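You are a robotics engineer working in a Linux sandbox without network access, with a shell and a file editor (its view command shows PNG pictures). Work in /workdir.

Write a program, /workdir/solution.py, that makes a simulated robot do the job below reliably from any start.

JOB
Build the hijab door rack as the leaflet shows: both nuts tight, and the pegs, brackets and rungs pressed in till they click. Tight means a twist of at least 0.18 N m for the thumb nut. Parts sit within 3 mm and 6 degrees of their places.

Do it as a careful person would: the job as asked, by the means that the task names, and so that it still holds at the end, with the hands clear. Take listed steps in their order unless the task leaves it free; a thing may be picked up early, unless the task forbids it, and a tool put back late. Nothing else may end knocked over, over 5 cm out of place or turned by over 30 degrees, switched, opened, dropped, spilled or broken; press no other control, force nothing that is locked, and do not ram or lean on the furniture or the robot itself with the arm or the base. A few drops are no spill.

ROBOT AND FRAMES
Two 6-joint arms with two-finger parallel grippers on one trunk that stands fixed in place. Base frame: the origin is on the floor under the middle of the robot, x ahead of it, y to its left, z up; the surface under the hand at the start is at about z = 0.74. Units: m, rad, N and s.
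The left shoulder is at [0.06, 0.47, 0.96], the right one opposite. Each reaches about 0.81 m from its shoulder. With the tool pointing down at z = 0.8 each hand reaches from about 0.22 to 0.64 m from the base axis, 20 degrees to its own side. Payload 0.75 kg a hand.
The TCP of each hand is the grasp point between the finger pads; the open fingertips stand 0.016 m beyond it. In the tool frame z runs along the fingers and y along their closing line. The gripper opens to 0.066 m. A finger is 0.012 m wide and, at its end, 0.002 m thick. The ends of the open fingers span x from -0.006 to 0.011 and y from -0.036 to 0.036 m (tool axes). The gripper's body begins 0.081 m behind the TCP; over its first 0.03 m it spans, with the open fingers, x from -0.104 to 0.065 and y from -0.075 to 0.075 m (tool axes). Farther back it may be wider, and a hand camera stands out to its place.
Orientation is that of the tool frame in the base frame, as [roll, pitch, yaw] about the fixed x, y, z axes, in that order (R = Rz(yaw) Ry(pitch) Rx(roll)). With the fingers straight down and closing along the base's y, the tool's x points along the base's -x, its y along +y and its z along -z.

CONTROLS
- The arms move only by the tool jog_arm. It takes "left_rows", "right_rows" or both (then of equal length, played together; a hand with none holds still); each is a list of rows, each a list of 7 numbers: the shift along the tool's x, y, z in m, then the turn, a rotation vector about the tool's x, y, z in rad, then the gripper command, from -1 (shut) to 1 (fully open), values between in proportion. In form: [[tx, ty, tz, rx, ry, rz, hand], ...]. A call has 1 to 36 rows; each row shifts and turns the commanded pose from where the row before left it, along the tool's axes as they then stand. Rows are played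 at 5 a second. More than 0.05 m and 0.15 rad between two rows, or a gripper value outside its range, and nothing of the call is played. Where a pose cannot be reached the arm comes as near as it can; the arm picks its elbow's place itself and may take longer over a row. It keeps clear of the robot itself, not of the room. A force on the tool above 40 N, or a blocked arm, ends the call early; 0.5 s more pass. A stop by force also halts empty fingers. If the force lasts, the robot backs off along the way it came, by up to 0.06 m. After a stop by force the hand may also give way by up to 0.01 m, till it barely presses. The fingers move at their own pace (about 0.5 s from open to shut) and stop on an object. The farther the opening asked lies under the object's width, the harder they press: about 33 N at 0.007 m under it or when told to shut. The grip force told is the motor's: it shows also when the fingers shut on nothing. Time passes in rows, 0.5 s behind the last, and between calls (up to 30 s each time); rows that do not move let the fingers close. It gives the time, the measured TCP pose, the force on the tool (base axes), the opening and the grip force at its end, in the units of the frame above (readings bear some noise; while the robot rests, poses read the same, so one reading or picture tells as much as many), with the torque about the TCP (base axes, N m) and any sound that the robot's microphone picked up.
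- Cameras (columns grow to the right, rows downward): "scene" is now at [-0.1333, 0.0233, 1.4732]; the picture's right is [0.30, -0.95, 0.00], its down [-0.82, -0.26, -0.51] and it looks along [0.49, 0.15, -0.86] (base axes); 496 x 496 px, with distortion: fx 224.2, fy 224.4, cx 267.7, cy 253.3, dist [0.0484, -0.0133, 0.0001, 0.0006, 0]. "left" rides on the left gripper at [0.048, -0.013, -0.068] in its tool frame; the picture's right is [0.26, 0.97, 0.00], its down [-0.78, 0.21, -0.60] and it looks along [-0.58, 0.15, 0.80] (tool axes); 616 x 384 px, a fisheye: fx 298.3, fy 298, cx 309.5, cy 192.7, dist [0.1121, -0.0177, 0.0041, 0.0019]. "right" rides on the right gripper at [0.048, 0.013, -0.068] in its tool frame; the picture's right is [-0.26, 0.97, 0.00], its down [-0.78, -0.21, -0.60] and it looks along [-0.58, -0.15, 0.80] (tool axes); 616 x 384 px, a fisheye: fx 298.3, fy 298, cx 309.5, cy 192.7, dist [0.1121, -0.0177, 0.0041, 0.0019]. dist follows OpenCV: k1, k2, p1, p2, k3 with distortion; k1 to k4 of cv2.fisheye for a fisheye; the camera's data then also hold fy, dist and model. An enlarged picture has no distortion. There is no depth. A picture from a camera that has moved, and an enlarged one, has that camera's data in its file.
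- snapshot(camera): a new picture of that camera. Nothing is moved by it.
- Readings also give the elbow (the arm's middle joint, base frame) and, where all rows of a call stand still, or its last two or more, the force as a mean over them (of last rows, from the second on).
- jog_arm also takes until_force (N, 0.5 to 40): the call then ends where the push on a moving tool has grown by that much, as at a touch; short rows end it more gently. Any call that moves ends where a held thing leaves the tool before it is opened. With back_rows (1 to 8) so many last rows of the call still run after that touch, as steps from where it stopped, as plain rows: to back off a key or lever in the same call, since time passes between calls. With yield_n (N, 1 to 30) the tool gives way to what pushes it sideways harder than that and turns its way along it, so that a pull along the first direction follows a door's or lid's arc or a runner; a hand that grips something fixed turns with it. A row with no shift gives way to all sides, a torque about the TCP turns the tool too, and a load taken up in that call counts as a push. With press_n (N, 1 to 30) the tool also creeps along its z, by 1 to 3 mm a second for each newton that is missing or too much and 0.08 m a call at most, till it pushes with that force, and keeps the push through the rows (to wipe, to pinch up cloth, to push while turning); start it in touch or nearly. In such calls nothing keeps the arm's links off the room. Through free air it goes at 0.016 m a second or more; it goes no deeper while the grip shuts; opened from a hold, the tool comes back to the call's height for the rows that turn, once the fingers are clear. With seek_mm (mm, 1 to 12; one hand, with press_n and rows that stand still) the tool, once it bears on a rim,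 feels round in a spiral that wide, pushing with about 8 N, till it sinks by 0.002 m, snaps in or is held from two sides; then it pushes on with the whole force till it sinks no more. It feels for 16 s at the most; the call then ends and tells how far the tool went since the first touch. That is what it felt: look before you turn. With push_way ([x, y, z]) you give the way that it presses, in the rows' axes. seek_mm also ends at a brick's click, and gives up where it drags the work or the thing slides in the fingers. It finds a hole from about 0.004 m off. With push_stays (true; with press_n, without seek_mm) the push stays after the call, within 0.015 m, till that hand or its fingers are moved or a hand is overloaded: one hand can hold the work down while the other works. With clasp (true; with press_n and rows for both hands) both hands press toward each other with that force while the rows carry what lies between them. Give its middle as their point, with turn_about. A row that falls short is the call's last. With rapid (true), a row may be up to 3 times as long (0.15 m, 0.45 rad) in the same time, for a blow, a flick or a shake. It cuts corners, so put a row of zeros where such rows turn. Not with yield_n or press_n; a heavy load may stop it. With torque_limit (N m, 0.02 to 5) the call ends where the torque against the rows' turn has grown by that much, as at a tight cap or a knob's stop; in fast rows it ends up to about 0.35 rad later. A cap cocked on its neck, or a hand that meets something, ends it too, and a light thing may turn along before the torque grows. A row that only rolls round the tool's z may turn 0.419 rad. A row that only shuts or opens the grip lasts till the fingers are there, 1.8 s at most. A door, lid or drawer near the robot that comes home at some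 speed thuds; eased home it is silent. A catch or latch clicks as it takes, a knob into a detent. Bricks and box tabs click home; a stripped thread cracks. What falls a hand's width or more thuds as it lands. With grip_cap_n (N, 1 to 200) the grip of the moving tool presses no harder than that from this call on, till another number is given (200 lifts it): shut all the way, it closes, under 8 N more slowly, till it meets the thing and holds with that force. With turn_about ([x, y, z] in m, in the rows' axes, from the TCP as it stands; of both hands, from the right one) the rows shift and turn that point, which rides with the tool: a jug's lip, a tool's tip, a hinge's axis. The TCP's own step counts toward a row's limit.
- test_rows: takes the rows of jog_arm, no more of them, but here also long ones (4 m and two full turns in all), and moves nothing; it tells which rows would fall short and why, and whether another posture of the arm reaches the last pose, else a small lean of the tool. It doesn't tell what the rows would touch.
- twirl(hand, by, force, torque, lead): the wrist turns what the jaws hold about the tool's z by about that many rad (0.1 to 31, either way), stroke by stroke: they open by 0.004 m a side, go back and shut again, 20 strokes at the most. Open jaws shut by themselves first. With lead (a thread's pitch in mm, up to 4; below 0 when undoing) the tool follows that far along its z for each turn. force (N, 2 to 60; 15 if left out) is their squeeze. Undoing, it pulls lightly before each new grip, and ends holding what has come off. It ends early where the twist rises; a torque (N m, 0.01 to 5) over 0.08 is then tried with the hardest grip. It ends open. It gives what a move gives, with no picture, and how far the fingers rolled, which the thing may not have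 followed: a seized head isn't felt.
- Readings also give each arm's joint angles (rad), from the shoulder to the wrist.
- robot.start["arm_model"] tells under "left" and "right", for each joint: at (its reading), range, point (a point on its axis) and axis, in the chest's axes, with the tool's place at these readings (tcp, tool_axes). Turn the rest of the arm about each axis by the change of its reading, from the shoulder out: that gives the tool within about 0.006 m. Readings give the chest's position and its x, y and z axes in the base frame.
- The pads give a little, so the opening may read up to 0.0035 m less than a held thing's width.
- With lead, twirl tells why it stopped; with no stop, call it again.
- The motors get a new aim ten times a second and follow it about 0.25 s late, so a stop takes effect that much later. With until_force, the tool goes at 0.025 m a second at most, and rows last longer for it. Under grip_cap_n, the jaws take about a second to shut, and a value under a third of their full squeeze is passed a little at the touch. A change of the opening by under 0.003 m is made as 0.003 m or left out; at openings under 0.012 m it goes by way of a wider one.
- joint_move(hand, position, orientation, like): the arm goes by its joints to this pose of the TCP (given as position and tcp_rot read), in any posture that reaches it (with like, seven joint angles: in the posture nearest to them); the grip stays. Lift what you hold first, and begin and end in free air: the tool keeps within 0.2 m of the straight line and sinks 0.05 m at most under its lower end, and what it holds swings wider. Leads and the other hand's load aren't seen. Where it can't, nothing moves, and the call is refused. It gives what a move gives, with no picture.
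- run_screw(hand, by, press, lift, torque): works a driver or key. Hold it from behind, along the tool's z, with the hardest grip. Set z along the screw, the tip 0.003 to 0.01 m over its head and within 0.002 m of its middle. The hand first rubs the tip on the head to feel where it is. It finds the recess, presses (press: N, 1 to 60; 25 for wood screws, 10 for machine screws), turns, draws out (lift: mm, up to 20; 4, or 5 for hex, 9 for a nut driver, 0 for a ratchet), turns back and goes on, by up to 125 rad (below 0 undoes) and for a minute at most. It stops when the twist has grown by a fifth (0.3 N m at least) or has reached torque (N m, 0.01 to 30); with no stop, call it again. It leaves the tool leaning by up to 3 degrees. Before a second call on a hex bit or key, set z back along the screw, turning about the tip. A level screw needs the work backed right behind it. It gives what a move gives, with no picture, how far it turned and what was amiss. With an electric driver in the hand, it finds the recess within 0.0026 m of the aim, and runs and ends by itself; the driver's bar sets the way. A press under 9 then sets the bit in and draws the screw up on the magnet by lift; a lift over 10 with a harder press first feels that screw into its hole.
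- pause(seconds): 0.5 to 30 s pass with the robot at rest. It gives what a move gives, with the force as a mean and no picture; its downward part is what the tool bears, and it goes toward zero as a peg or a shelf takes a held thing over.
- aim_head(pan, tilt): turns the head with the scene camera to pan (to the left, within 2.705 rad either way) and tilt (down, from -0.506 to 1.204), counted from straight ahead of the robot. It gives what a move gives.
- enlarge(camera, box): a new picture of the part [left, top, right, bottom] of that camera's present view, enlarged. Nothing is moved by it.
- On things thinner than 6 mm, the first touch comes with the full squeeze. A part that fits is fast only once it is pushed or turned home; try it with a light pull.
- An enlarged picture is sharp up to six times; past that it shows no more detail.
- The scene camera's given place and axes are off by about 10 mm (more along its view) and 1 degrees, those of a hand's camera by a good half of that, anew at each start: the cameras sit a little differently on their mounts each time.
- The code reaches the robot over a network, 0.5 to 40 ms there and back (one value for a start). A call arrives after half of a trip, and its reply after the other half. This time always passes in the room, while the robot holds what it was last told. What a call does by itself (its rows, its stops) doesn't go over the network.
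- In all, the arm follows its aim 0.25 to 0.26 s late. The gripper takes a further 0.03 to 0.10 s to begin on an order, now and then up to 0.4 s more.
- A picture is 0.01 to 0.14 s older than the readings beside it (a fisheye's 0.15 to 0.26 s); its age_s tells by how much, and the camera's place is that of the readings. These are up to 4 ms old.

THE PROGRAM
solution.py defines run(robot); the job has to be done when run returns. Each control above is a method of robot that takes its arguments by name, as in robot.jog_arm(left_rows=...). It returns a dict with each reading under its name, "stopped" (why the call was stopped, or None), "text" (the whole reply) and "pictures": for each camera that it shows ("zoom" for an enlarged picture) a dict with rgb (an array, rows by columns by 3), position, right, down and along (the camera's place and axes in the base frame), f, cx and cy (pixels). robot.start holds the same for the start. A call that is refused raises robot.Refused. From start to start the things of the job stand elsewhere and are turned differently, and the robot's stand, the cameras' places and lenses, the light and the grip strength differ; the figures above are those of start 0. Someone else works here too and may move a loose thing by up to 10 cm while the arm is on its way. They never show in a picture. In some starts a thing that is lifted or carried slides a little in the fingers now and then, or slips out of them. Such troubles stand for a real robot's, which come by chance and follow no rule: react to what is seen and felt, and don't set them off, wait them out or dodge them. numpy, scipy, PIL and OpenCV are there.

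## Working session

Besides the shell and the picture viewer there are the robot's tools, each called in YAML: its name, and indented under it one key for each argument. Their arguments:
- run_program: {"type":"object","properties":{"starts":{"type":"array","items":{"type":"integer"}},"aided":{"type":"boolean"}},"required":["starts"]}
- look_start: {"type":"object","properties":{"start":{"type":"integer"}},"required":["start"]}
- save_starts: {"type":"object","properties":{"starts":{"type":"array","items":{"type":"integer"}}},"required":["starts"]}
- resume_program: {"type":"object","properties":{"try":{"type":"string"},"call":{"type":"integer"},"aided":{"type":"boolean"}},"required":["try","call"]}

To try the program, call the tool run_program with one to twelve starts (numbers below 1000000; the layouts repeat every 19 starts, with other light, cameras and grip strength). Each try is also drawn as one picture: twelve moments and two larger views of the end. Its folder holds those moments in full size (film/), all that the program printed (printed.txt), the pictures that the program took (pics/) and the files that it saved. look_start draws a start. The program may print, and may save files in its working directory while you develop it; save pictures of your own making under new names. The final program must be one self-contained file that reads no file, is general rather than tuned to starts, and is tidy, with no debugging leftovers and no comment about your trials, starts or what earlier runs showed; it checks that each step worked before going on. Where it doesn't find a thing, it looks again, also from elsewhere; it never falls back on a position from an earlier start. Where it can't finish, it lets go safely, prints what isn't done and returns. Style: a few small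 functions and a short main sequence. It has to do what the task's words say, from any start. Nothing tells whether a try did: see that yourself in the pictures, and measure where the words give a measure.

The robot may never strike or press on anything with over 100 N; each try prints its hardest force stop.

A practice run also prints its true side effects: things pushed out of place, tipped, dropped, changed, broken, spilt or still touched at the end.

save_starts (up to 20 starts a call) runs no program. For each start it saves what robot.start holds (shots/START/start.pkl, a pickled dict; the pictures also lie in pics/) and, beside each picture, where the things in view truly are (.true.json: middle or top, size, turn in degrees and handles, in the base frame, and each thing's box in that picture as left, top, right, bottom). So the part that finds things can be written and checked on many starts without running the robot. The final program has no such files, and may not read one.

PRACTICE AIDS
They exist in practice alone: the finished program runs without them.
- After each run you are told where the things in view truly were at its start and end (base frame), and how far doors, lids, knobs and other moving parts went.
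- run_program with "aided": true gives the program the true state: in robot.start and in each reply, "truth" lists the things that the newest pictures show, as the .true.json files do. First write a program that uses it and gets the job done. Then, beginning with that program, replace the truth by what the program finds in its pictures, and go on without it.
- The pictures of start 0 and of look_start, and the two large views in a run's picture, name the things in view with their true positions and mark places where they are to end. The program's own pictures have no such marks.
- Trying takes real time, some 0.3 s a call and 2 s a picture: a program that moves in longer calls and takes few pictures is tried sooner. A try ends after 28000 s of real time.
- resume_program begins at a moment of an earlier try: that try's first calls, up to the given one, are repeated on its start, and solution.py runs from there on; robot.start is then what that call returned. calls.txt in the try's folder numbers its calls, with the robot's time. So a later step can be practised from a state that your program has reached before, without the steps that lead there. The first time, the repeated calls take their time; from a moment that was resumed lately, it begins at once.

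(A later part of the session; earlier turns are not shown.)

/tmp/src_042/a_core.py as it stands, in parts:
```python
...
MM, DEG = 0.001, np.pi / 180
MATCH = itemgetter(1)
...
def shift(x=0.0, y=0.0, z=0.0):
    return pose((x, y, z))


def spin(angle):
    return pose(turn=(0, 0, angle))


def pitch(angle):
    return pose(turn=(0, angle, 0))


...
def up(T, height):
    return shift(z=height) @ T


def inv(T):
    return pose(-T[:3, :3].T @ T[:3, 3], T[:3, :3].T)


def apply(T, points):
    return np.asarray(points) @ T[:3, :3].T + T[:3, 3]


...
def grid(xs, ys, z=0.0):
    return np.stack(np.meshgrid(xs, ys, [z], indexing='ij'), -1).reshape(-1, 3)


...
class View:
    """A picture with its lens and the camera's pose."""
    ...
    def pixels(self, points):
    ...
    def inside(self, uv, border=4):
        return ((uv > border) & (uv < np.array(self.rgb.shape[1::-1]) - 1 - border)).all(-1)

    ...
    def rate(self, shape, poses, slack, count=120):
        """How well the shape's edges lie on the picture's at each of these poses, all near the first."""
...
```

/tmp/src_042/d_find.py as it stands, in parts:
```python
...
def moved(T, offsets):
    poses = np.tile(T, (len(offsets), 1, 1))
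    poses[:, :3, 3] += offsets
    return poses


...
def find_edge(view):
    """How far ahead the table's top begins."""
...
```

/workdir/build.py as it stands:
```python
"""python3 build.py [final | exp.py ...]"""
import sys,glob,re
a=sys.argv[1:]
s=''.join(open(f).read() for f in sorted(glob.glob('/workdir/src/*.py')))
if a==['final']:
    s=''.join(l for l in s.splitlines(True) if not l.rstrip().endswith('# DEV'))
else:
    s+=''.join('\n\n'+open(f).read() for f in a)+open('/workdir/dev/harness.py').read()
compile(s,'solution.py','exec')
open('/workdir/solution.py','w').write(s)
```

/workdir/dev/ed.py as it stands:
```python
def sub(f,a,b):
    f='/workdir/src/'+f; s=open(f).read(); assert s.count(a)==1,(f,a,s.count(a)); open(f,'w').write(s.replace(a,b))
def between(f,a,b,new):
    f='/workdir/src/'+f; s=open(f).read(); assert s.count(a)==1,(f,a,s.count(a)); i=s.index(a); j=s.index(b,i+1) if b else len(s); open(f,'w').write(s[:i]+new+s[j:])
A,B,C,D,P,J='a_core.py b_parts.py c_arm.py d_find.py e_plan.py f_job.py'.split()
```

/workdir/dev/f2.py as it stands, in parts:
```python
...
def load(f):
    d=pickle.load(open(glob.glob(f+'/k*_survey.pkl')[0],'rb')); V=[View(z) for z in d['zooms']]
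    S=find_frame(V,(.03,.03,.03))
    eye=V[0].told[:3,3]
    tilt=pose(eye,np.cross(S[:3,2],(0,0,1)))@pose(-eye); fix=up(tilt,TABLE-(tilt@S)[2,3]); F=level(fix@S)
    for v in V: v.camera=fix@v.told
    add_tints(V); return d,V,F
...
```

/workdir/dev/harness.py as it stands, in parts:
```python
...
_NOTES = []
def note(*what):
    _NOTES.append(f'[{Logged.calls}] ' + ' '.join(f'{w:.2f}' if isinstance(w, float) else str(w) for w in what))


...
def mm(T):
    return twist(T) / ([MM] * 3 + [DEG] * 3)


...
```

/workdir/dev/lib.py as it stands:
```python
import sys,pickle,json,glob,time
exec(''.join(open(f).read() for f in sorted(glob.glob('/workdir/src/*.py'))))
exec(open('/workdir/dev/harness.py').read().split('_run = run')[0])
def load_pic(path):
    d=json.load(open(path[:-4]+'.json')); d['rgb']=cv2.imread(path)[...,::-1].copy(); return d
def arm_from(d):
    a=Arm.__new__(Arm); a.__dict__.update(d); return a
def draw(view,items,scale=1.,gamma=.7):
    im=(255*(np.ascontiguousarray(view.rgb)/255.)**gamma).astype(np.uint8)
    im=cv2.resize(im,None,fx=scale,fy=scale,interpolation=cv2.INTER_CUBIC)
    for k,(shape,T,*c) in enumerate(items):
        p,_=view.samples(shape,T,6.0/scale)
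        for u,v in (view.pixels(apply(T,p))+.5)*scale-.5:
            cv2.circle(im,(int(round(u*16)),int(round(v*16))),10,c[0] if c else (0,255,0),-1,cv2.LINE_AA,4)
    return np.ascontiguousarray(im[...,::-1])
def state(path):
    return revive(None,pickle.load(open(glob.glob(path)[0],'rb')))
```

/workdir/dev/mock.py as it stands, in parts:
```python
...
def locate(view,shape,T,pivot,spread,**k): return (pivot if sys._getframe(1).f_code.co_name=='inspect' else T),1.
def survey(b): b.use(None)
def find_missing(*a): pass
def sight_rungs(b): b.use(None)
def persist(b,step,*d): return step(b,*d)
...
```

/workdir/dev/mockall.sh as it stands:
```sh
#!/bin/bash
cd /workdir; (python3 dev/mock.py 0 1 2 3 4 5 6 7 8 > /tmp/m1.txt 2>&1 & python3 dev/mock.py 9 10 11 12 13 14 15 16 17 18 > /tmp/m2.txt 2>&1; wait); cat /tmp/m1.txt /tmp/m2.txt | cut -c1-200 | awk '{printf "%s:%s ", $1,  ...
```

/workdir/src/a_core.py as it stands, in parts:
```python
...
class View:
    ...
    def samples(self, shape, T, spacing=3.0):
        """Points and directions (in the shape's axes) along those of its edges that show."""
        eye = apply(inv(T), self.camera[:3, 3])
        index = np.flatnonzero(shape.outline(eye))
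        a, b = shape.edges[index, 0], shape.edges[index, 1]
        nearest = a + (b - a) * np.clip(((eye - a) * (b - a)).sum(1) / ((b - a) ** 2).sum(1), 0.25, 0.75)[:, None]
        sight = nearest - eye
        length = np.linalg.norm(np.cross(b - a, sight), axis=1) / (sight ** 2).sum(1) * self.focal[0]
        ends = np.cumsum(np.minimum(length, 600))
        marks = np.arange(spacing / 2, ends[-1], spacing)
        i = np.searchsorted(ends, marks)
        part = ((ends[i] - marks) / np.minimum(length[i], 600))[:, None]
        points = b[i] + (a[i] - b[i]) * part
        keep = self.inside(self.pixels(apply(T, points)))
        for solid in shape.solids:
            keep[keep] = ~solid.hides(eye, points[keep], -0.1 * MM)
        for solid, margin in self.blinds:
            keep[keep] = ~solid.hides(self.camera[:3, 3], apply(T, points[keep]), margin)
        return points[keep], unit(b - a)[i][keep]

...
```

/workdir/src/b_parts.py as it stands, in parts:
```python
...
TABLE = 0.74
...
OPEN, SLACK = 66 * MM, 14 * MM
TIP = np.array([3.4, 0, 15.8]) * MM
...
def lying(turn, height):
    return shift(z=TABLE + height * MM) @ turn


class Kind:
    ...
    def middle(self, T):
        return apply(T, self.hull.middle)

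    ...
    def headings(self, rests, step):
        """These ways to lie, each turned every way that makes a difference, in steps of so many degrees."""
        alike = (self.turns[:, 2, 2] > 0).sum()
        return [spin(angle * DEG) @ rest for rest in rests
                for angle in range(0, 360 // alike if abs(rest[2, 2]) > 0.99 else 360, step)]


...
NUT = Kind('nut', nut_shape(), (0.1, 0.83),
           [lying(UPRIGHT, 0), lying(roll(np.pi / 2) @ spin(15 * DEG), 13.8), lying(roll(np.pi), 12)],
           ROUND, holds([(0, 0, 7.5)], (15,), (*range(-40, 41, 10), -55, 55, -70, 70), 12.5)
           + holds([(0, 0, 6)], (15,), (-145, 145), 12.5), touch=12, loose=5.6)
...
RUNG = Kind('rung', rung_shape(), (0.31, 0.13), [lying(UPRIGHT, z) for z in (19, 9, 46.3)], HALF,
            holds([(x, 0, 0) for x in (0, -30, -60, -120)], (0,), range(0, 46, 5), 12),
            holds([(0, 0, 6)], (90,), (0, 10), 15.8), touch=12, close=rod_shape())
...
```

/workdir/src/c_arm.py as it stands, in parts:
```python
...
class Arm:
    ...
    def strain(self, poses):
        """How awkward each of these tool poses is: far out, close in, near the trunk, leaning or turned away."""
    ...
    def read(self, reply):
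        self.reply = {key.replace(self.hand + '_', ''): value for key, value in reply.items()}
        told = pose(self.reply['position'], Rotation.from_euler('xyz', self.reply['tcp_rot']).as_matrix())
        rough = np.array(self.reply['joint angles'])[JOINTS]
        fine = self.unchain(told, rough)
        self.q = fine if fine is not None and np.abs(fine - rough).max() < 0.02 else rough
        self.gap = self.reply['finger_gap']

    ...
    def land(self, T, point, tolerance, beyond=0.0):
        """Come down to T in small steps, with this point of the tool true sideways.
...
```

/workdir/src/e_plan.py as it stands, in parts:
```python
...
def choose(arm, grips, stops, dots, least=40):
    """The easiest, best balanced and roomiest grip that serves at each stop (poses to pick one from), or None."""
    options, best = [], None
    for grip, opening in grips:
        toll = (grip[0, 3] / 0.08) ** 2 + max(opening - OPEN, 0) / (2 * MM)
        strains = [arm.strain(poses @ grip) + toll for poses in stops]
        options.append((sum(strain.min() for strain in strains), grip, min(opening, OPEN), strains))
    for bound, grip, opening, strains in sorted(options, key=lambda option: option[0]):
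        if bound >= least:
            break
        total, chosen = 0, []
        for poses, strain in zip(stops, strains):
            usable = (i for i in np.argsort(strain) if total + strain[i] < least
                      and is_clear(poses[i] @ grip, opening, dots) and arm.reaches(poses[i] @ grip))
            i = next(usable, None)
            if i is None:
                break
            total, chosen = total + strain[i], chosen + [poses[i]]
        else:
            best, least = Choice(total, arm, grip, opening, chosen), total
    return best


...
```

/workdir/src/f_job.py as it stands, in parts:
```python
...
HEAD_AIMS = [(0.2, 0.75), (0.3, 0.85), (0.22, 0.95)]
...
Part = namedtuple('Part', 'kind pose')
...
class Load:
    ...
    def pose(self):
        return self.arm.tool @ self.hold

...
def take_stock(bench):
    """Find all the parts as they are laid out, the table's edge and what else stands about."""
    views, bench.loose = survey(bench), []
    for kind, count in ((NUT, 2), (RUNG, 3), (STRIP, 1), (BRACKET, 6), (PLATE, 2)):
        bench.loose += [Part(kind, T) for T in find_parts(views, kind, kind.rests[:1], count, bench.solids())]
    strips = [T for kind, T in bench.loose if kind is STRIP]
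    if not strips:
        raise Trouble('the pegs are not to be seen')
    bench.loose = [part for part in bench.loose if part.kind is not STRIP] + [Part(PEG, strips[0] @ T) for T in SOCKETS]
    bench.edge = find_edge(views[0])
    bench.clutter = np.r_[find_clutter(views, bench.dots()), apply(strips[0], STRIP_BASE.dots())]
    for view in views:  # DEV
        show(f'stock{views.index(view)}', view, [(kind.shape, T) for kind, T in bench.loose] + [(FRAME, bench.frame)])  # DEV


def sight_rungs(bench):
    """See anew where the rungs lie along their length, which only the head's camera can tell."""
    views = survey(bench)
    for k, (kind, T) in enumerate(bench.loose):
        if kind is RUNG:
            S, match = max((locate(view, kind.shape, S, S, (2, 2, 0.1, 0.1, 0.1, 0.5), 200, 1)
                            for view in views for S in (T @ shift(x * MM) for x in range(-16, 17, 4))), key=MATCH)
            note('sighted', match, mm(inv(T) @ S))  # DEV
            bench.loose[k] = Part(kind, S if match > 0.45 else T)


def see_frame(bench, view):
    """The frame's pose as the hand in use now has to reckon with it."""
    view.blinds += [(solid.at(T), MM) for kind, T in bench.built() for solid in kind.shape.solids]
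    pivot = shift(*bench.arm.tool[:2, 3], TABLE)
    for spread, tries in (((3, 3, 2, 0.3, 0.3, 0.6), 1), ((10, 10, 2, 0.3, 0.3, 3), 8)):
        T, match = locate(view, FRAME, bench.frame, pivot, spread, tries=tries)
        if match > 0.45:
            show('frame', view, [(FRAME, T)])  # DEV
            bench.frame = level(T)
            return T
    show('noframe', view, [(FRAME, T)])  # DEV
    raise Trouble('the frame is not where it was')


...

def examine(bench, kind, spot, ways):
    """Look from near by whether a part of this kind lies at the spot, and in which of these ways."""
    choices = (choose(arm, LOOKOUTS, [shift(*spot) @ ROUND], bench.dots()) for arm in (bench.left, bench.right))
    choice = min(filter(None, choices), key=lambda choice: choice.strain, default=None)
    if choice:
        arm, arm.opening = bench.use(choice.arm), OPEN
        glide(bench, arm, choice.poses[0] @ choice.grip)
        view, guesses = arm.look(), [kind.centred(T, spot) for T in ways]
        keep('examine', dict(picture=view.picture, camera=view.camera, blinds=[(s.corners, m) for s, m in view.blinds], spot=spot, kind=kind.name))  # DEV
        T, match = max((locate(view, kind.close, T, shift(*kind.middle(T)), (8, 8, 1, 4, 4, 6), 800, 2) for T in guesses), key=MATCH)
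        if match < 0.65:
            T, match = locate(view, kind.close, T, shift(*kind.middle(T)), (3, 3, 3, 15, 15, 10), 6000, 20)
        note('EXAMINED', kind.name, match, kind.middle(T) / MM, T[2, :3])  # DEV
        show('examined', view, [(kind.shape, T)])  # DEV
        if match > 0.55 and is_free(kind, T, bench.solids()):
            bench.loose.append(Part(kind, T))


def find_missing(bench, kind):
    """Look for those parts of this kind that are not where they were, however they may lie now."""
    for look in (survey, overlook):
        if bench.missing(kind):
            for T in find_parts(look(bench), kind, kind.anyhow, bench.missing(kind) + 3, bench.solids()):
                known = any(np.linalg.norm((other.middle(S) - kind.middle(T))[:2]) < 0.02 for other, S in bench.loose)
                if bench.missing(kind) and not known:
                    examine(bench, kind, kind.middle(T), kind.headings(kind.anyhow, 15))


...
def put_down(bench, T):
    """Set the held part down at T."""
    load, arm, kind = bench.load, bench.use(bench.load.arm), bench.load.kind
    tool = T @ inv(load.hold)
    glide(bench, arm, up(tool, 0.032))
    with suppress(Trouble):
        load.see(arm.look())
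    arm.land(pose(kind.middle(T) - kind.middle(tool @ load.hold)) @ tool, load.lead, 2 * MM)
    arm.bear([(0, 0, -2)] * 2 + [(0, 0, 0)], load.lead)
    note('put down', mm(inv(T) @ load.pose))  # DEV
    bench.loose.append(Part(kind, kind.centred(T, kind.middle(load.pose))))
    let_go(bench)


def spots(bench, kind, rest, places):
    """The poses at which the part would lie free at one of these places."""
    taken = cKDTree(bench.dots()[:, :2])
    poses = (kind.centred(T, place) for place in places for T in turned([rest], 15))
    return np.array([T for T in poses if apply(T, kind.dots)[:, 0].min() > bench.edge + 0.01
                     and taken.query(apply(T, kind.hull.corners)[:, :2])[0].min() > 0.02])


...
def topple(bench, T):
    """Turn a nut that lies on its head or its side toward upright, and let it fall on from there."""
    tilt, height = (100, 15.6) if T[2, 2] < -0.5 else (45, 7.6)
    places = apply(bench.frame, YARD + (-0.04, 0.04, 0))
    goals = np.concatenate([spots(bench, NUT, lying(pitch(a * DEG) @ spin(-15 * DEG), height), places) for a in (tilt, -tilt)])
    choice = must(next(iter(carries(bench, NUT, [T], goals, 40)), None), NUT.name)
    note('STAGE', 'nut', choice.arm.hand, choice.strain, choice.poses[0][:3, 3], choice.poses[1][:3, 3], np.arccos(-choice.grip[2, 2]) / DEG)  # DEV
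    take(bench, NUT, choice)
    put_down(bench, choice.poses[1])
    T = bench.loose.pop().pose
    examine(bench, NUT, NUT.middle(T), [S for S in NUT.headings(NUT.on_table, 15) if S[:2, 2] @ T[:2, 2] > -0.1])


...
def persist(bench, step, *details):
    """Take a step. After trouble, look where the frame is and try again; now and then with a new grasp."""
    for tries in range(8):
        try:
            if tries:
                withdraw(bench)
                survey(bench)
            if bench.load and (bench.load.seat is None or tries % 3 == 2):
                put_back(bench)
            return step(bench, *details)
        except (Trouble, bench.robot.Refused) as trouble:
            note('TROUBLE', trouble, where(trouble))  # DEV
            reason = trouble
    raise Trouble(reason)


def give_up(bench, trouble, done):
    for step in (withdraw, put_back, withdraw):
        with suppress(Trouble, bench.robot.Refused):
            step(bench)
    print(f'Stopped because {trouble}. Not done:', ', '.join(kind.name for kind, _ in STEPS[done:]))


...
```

```bash
cd /workdir && cat > /tmp/e.py <<'EOF'
exec(open('/workdir/dev/ed.py').read())
between(P,"    options, best = [], None","        for poses, strain in zip",'''    options, best = [], None
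    for grip, wanted in grips:
        strains = [arm.strain(poses @ grip) + (grip[0, 3] / 0.08) ** 2 for poses in stops]
        for opening in np.unique(np.clip((wanted, wanted - SLACK / 2), 0, OPEN)):
            toll = 2 * (wanted - opening) / MM
            options.append((toll + sum(strain.min() for strain in strains), toll, grip, opening, strains))
    for bound, total, grip, opening, strains in sorted(options, key=lambda option: option[0]):
        if bound >= least:
            break
        chosen = []
''')
sub(A,'''        ends = np.cumsum(np.minimum(length, 600))
        marks = np.arange(spacing / 2, ends[-1], spacing)
''','''        ends = np.cumsum(np.minimum(length, 600))
        marks = np.arange(spacing / 2, ends.max(initial=0), spacing)
''')
between(J,"def sight_rungs(","def see_frame(",'''def sight_rungs(bench, views):
    """See anew where the rungs lie along their length, which only the head's camera can tell."""
    def refit(view, T):
        return locate(view, RUNG.shape, T, T, (2, 2, 0.1, 0.1, 0.1, 0.5), 200, 1)

    def slide(view, T):
        poses = refit(view, T)[0] @ moved(np.eye(4), grid(sorted(np.arange(-0.12, 0.12, 0.002), key=abs), [0]))
        S, match = refit(view, poses[np.argmax(view.rate(RUNG.shape, poses, 2, 400))])
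        return S, match * view.inside(view.pixels(apply(S, RUNG.hull.corners))).all()
    for k, (kind, T) in enumerate(bench.loose):
        if kind is RUNG:
            S, match = max((slide(view, T) for view in views), key=MATCH)
            note('sighted', match, mm(inv(T) @ S))  # DEV
            bench.loose[k] = Part(kind, S if match > 0.45 else T)


''')
sub(J,"            sight_rungs(bench)\n","            sight_rungs(bench, survey(bench))\n")
sub(J,"    bench.edge = find_edge(views[0])\n","    sight_rungs(bench, views)\n    bench.edge = find_edge(views[0])\n")
sub(J,"def examine(bench, kind, spot, ways):","def examine(bench, kind, spot, ways, least=0.55):")
sub(J,"if match > 0.55 and is_free","if match > least and is_free")
sub(J,"    for look in (survey, overlook):","    for look, least in ((survey, 0.64), (overlook, 0.55)):")
sub(J,"kind.headings(kind.anyhow, 15))","kind.headings(kind.anyhow, 15), least)")
EOF
python3 /tmp/e.py; sed -i 's/def sight_rungs(b): b.use(None)/def sight_rungs(b,v): pass/' dev/mock.py
cat > dev/t_rung.py <<'EOF'
exec(open('/workdir/dev/lib.py').read())
rng=np.random.default_rng(0)
for d in sorted(glob.glob('/workdir/runs/04[267]_start*')):
    st=glob.glob(d+'/k*_state15.pkl')
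    if not st: continue
    B=state(st[0]); n=int(st[0].split('/k')[-1][:4])
    f=[f for f in sorted(glob.glob(d+'/k*_survey.pkl')) if int(f.split('/k')[-1][:4])>n]
    if not f: continue
    views=[View(p) for p in pickle.load(open(f[0],'rb'))['zooms']]
    for v in views: v.camera=B.levellings[HEAD_AIMS[0]]@v.told
    base=[T for k,T in B.loose if k is RUNG]
    B.loose=[Part(RUNG,T@shift(rng.uniform(-.1,.1),rng.normal()*.001)) for T in base]; _NOTES.clear(); t0=time.time()
    sight_rungs(B,views)
    print(d[-11:],[round((inv(T)@S)[0,3]/MM,1) for T,(_,S) in zip(base,B.loose)],[l.split()[2] for l in _NOTES if 'sighted' in l],round(time.time()-t0,1))
EOF
python3 dev/t_rung.py | sed 's/np.float64//g'; grep -vE "locate" runs/047_start1/notes.txt | awk -F'[][]' '$2>917 && $2<985' | cut -c1-140; grep -vE "locate" runs/047_start0/notes.txt | awk -F'[][]' '$2>969 && $2<1030' | cut -c1-140 | grep -v part
```

```text
042_start59 [(-0.1), (-0.1), (0.0)] ['0.88', '0.87', '0.84'] 0.6
042_start60 [(0.0), (-0.2), (0.0)] ['0.80', '0.80', '0.78'] 0.5
042_start61 [(0.1), (0.0), (-0.0)] ['0.85', '0.86', '0.84'] 0.4
042_start62 [(-0.0), (0.0), (0.2)] ['0.83', '0.83', '0.81'] 0.5
042_start63 [(0.0), (-0.0), (-0.2)] ['0.90', '0.90', '0.89'] 0.5
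042_start65 [(-0.0), (0.1), (-0.1)] ['0.88', '0.89', '0.87'] 0.5
042_start70 [(-0.0), (-0.0), (-0.0)] ['0.87', '0.85', '0.84'] 0.5
042_start72 [(0.1), (0.0), (0.1)] ['0.87', '0.83', '0.82'] 0.4
042_start73 [(-0.0), (0.0), (-0.0)] ['0.85', '0.83', '0.84'] 0.5
042_start74 [(0.3), (0.2), (0.3)] ['0.87', '0.86', '0.86'] 0.5
042_start75 [(0.1), (0.1), (0.0)] ['0.87', '0.86', '0.87'] 0.5
046_start76 [(0.2), (-0.1), (0.1)] ['0.85', '0.83', '0.81'] 0.5
046_start77 [(-0.2), (0.0), (-0.1)] ['0.89', '0.89', '0.87'] 0.5
046_start79 [(0.0), (0.1), (0.0)] ['0.88', '0.88', '0.87'] 0.5
046_start80 [(-0.1), (0.1), (0.2)] ['0.84', '0.83', '0.81'] 0.5
046_start81 [(-0.1), (-0.0), (0.1)] ['0.91', '0.90', '0.89'] 0.5
046_start82 [(0.2), (0.1), (0.1)] ['0.89', '0.87', '0.88'] 0.5
046_start83 [(0.0), (-0.0), (-0.2)] ['0.88', '0.88', '0.90'] 0.4
046_start85 [(0.2), (-0.2), (0.1)] ['0.86', '0.87', '0.85'] 0.4
046_start91 [(0.2), (0.2), (0.1)] ['0.87', '0.87', '0.86'] 0.4
/047_start0 [(0.1), (0.1), (0.1)] ['0.88', '0.84', '0.87'] 0.5
/047_start1 [(0.0), (-0.1), (-64.1)] ['0.88', '0.88', '0.88'] 0.5
047_start10 [(-0.0), (0.0), (-0.0)] ['0.83', '0.80', '0.81'] 0.5
047_start13 [(-0.0), (-0.2), (0.1)] ['0.86', '0.86', '0.82'] 0.4
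[918] EXAMINED bracket 0.70 [456.65 215.72 762.03] [-0.99  0.01  0.12]
[918] STAGE bracket left 3.33 [0.44 0.22 0.76] [0.35 0.15 0.75] 90.00
[925]   land 2.68 [ 1.9  -0.86  2.32]
[930]   land 2.12 [-0.27 -0.14 -0.12]
[932] gripped 25.30 26.00 [ 0.27 -0.14  0.94  0.32  0.02 -0.68]
[936] held bracket 0.59 [-2.48 -0.12  4.22 -0.25 -7.87 -0.42]
[943] TROUBLE the hand has met something install/fetch/put_down/land/steer
[957] frame found 0.85 [396.54 236.68 739.92  -0.02   0.02 -90.39]
[960] held bracket 0.80 [-2.32  0.2   1.95 -0.   -6.39 -0.89]
[964]   land 1.95 [0.31 0.61 3.05]
[966] put down [ 5.09 -1.08  0.02 -1.39 -6.25 -0.19]
[968] STAGE bracket left 3.34 [0.44 0.22 0.76] [0.35 0.15 0.75] 90.00
[975]   land 3.79 [-0.11  0.13  1.21]
[977] gripped 25.00 26.00 [-0.27  0.04 -0.78  0.23  0.01 -0.52]
[981] held bracket 0.69 [-1.9  -0.12  4.1   0.57 -9.51 -0.28]
[971] EXAMINED bracket 0.88 [334.36 236.75 748.45] [-1.    0.01 -0.02]
[971] STAGE bracket left 1.10 [0.35 0.25 0.75] [0.36 0.15 0.75] 90.00
[974] TROUBLE the bracket is not where it was install/fetch/take
[989] frame found 0.85 [401.32 209.43 740.04  -0.01  -0.   -90.39]
[994] frame found 0.85 [401.36 209.45 740.01  -0.01  -0.01 -90.39]
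[997] EXAMINED bracket 0.89 [391.59 275.07 748.39] [-1.    0.01 -0.01]
[997] STAGE bracket left 0.75 [0.41 0.29 0.75] [0.36 0.12 0.75] 90.00
[1004]   land 3.96 [-0.73  1.02  1.04]
[1006] gripped 24.80 26.00 [ 0.12 -1.1   0.27  0.24  0.13 -0.31]
[1010] held bracket 0.84 [ 0.05 -0.04  0.28  0.33  0.5  -0.29]
[1015]   land 1.51 [ 0.53 -0.46  0.49]
[1017] put down [ 0.36 -0.06  0.32  0.07  0.71  0.42]
[1019] STAGE bracket left 7.93 [0.36 0.12 0.75] [0.32 0.21 0.74] 45.00
[1029]   land 1.33 [-0.8   1.35 -2.33]
```

```bash
cd /workdir && cat > /tmp/e.py <<'EOF'
exec(open('/workdir/dev/ed.py').read())
sub(J,"    arm.land(pose(kind.middle(T) - kind.middle(tool @ load.hold)) @ tool, load.lead, 2 * MM)\n","""    tool = pose(kind.middle(T) - kind.middle(tool @ load.hold)) @ tool
    arm.land(up(tool, max(0, TABLE + MM - apply(tool, TIP)[2])), load.lead, 2 * MM)
""")
sub(J,"except (Trouble, bench.robot.Refused) as trouble:","except (Trouble, ValueError, bench.robot.Refused) as trouble:")
sub(J,"with suppress(Trouble, bench.robot.Refused):","with suppress(Trouble, ValueError, bench.robot.Refused):")
sub(J,"    goals = np.concatenate([spots(bench, NUT, lying(pitch(a * DEG) @ spin(-15 * DEG), height), places) for a in (tilt, -tilt)])\n",
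"""    rests = [lying(pitch(angle * DEG) @ spin(-15 * DEG), height) for angle in (tilt, -tilt)]
    goals = np.array([S for rest in rests for S in spots(bench, NUT, rest, places)])
""")
EOF
python3 /tmp/e.py; cp /tmp/m1.txt /tmp/m1_old.txt; cp /tmp/m2.txt /tmp/m2_old.txt; bash dev/mockall.sh; diff <(cat /tmp/m1_old.txt /tmp/m2_old.txt | cut -d' ' -f1,3-) <(cat /tmp/m1.txt /tmp/m2.txt | cut -d' ' -f1,3-) | cut -c1-220; python3 build.py
```

```text
0:ok 1:ok 2:ok 3:ok 4:ok 5:ok 6:ok 7:ok 8:ok 9:ok 10:ok 11:ok 12:ok 13:ok 14:ok 15:ok 16:ok 17:ok 18:ok 
```

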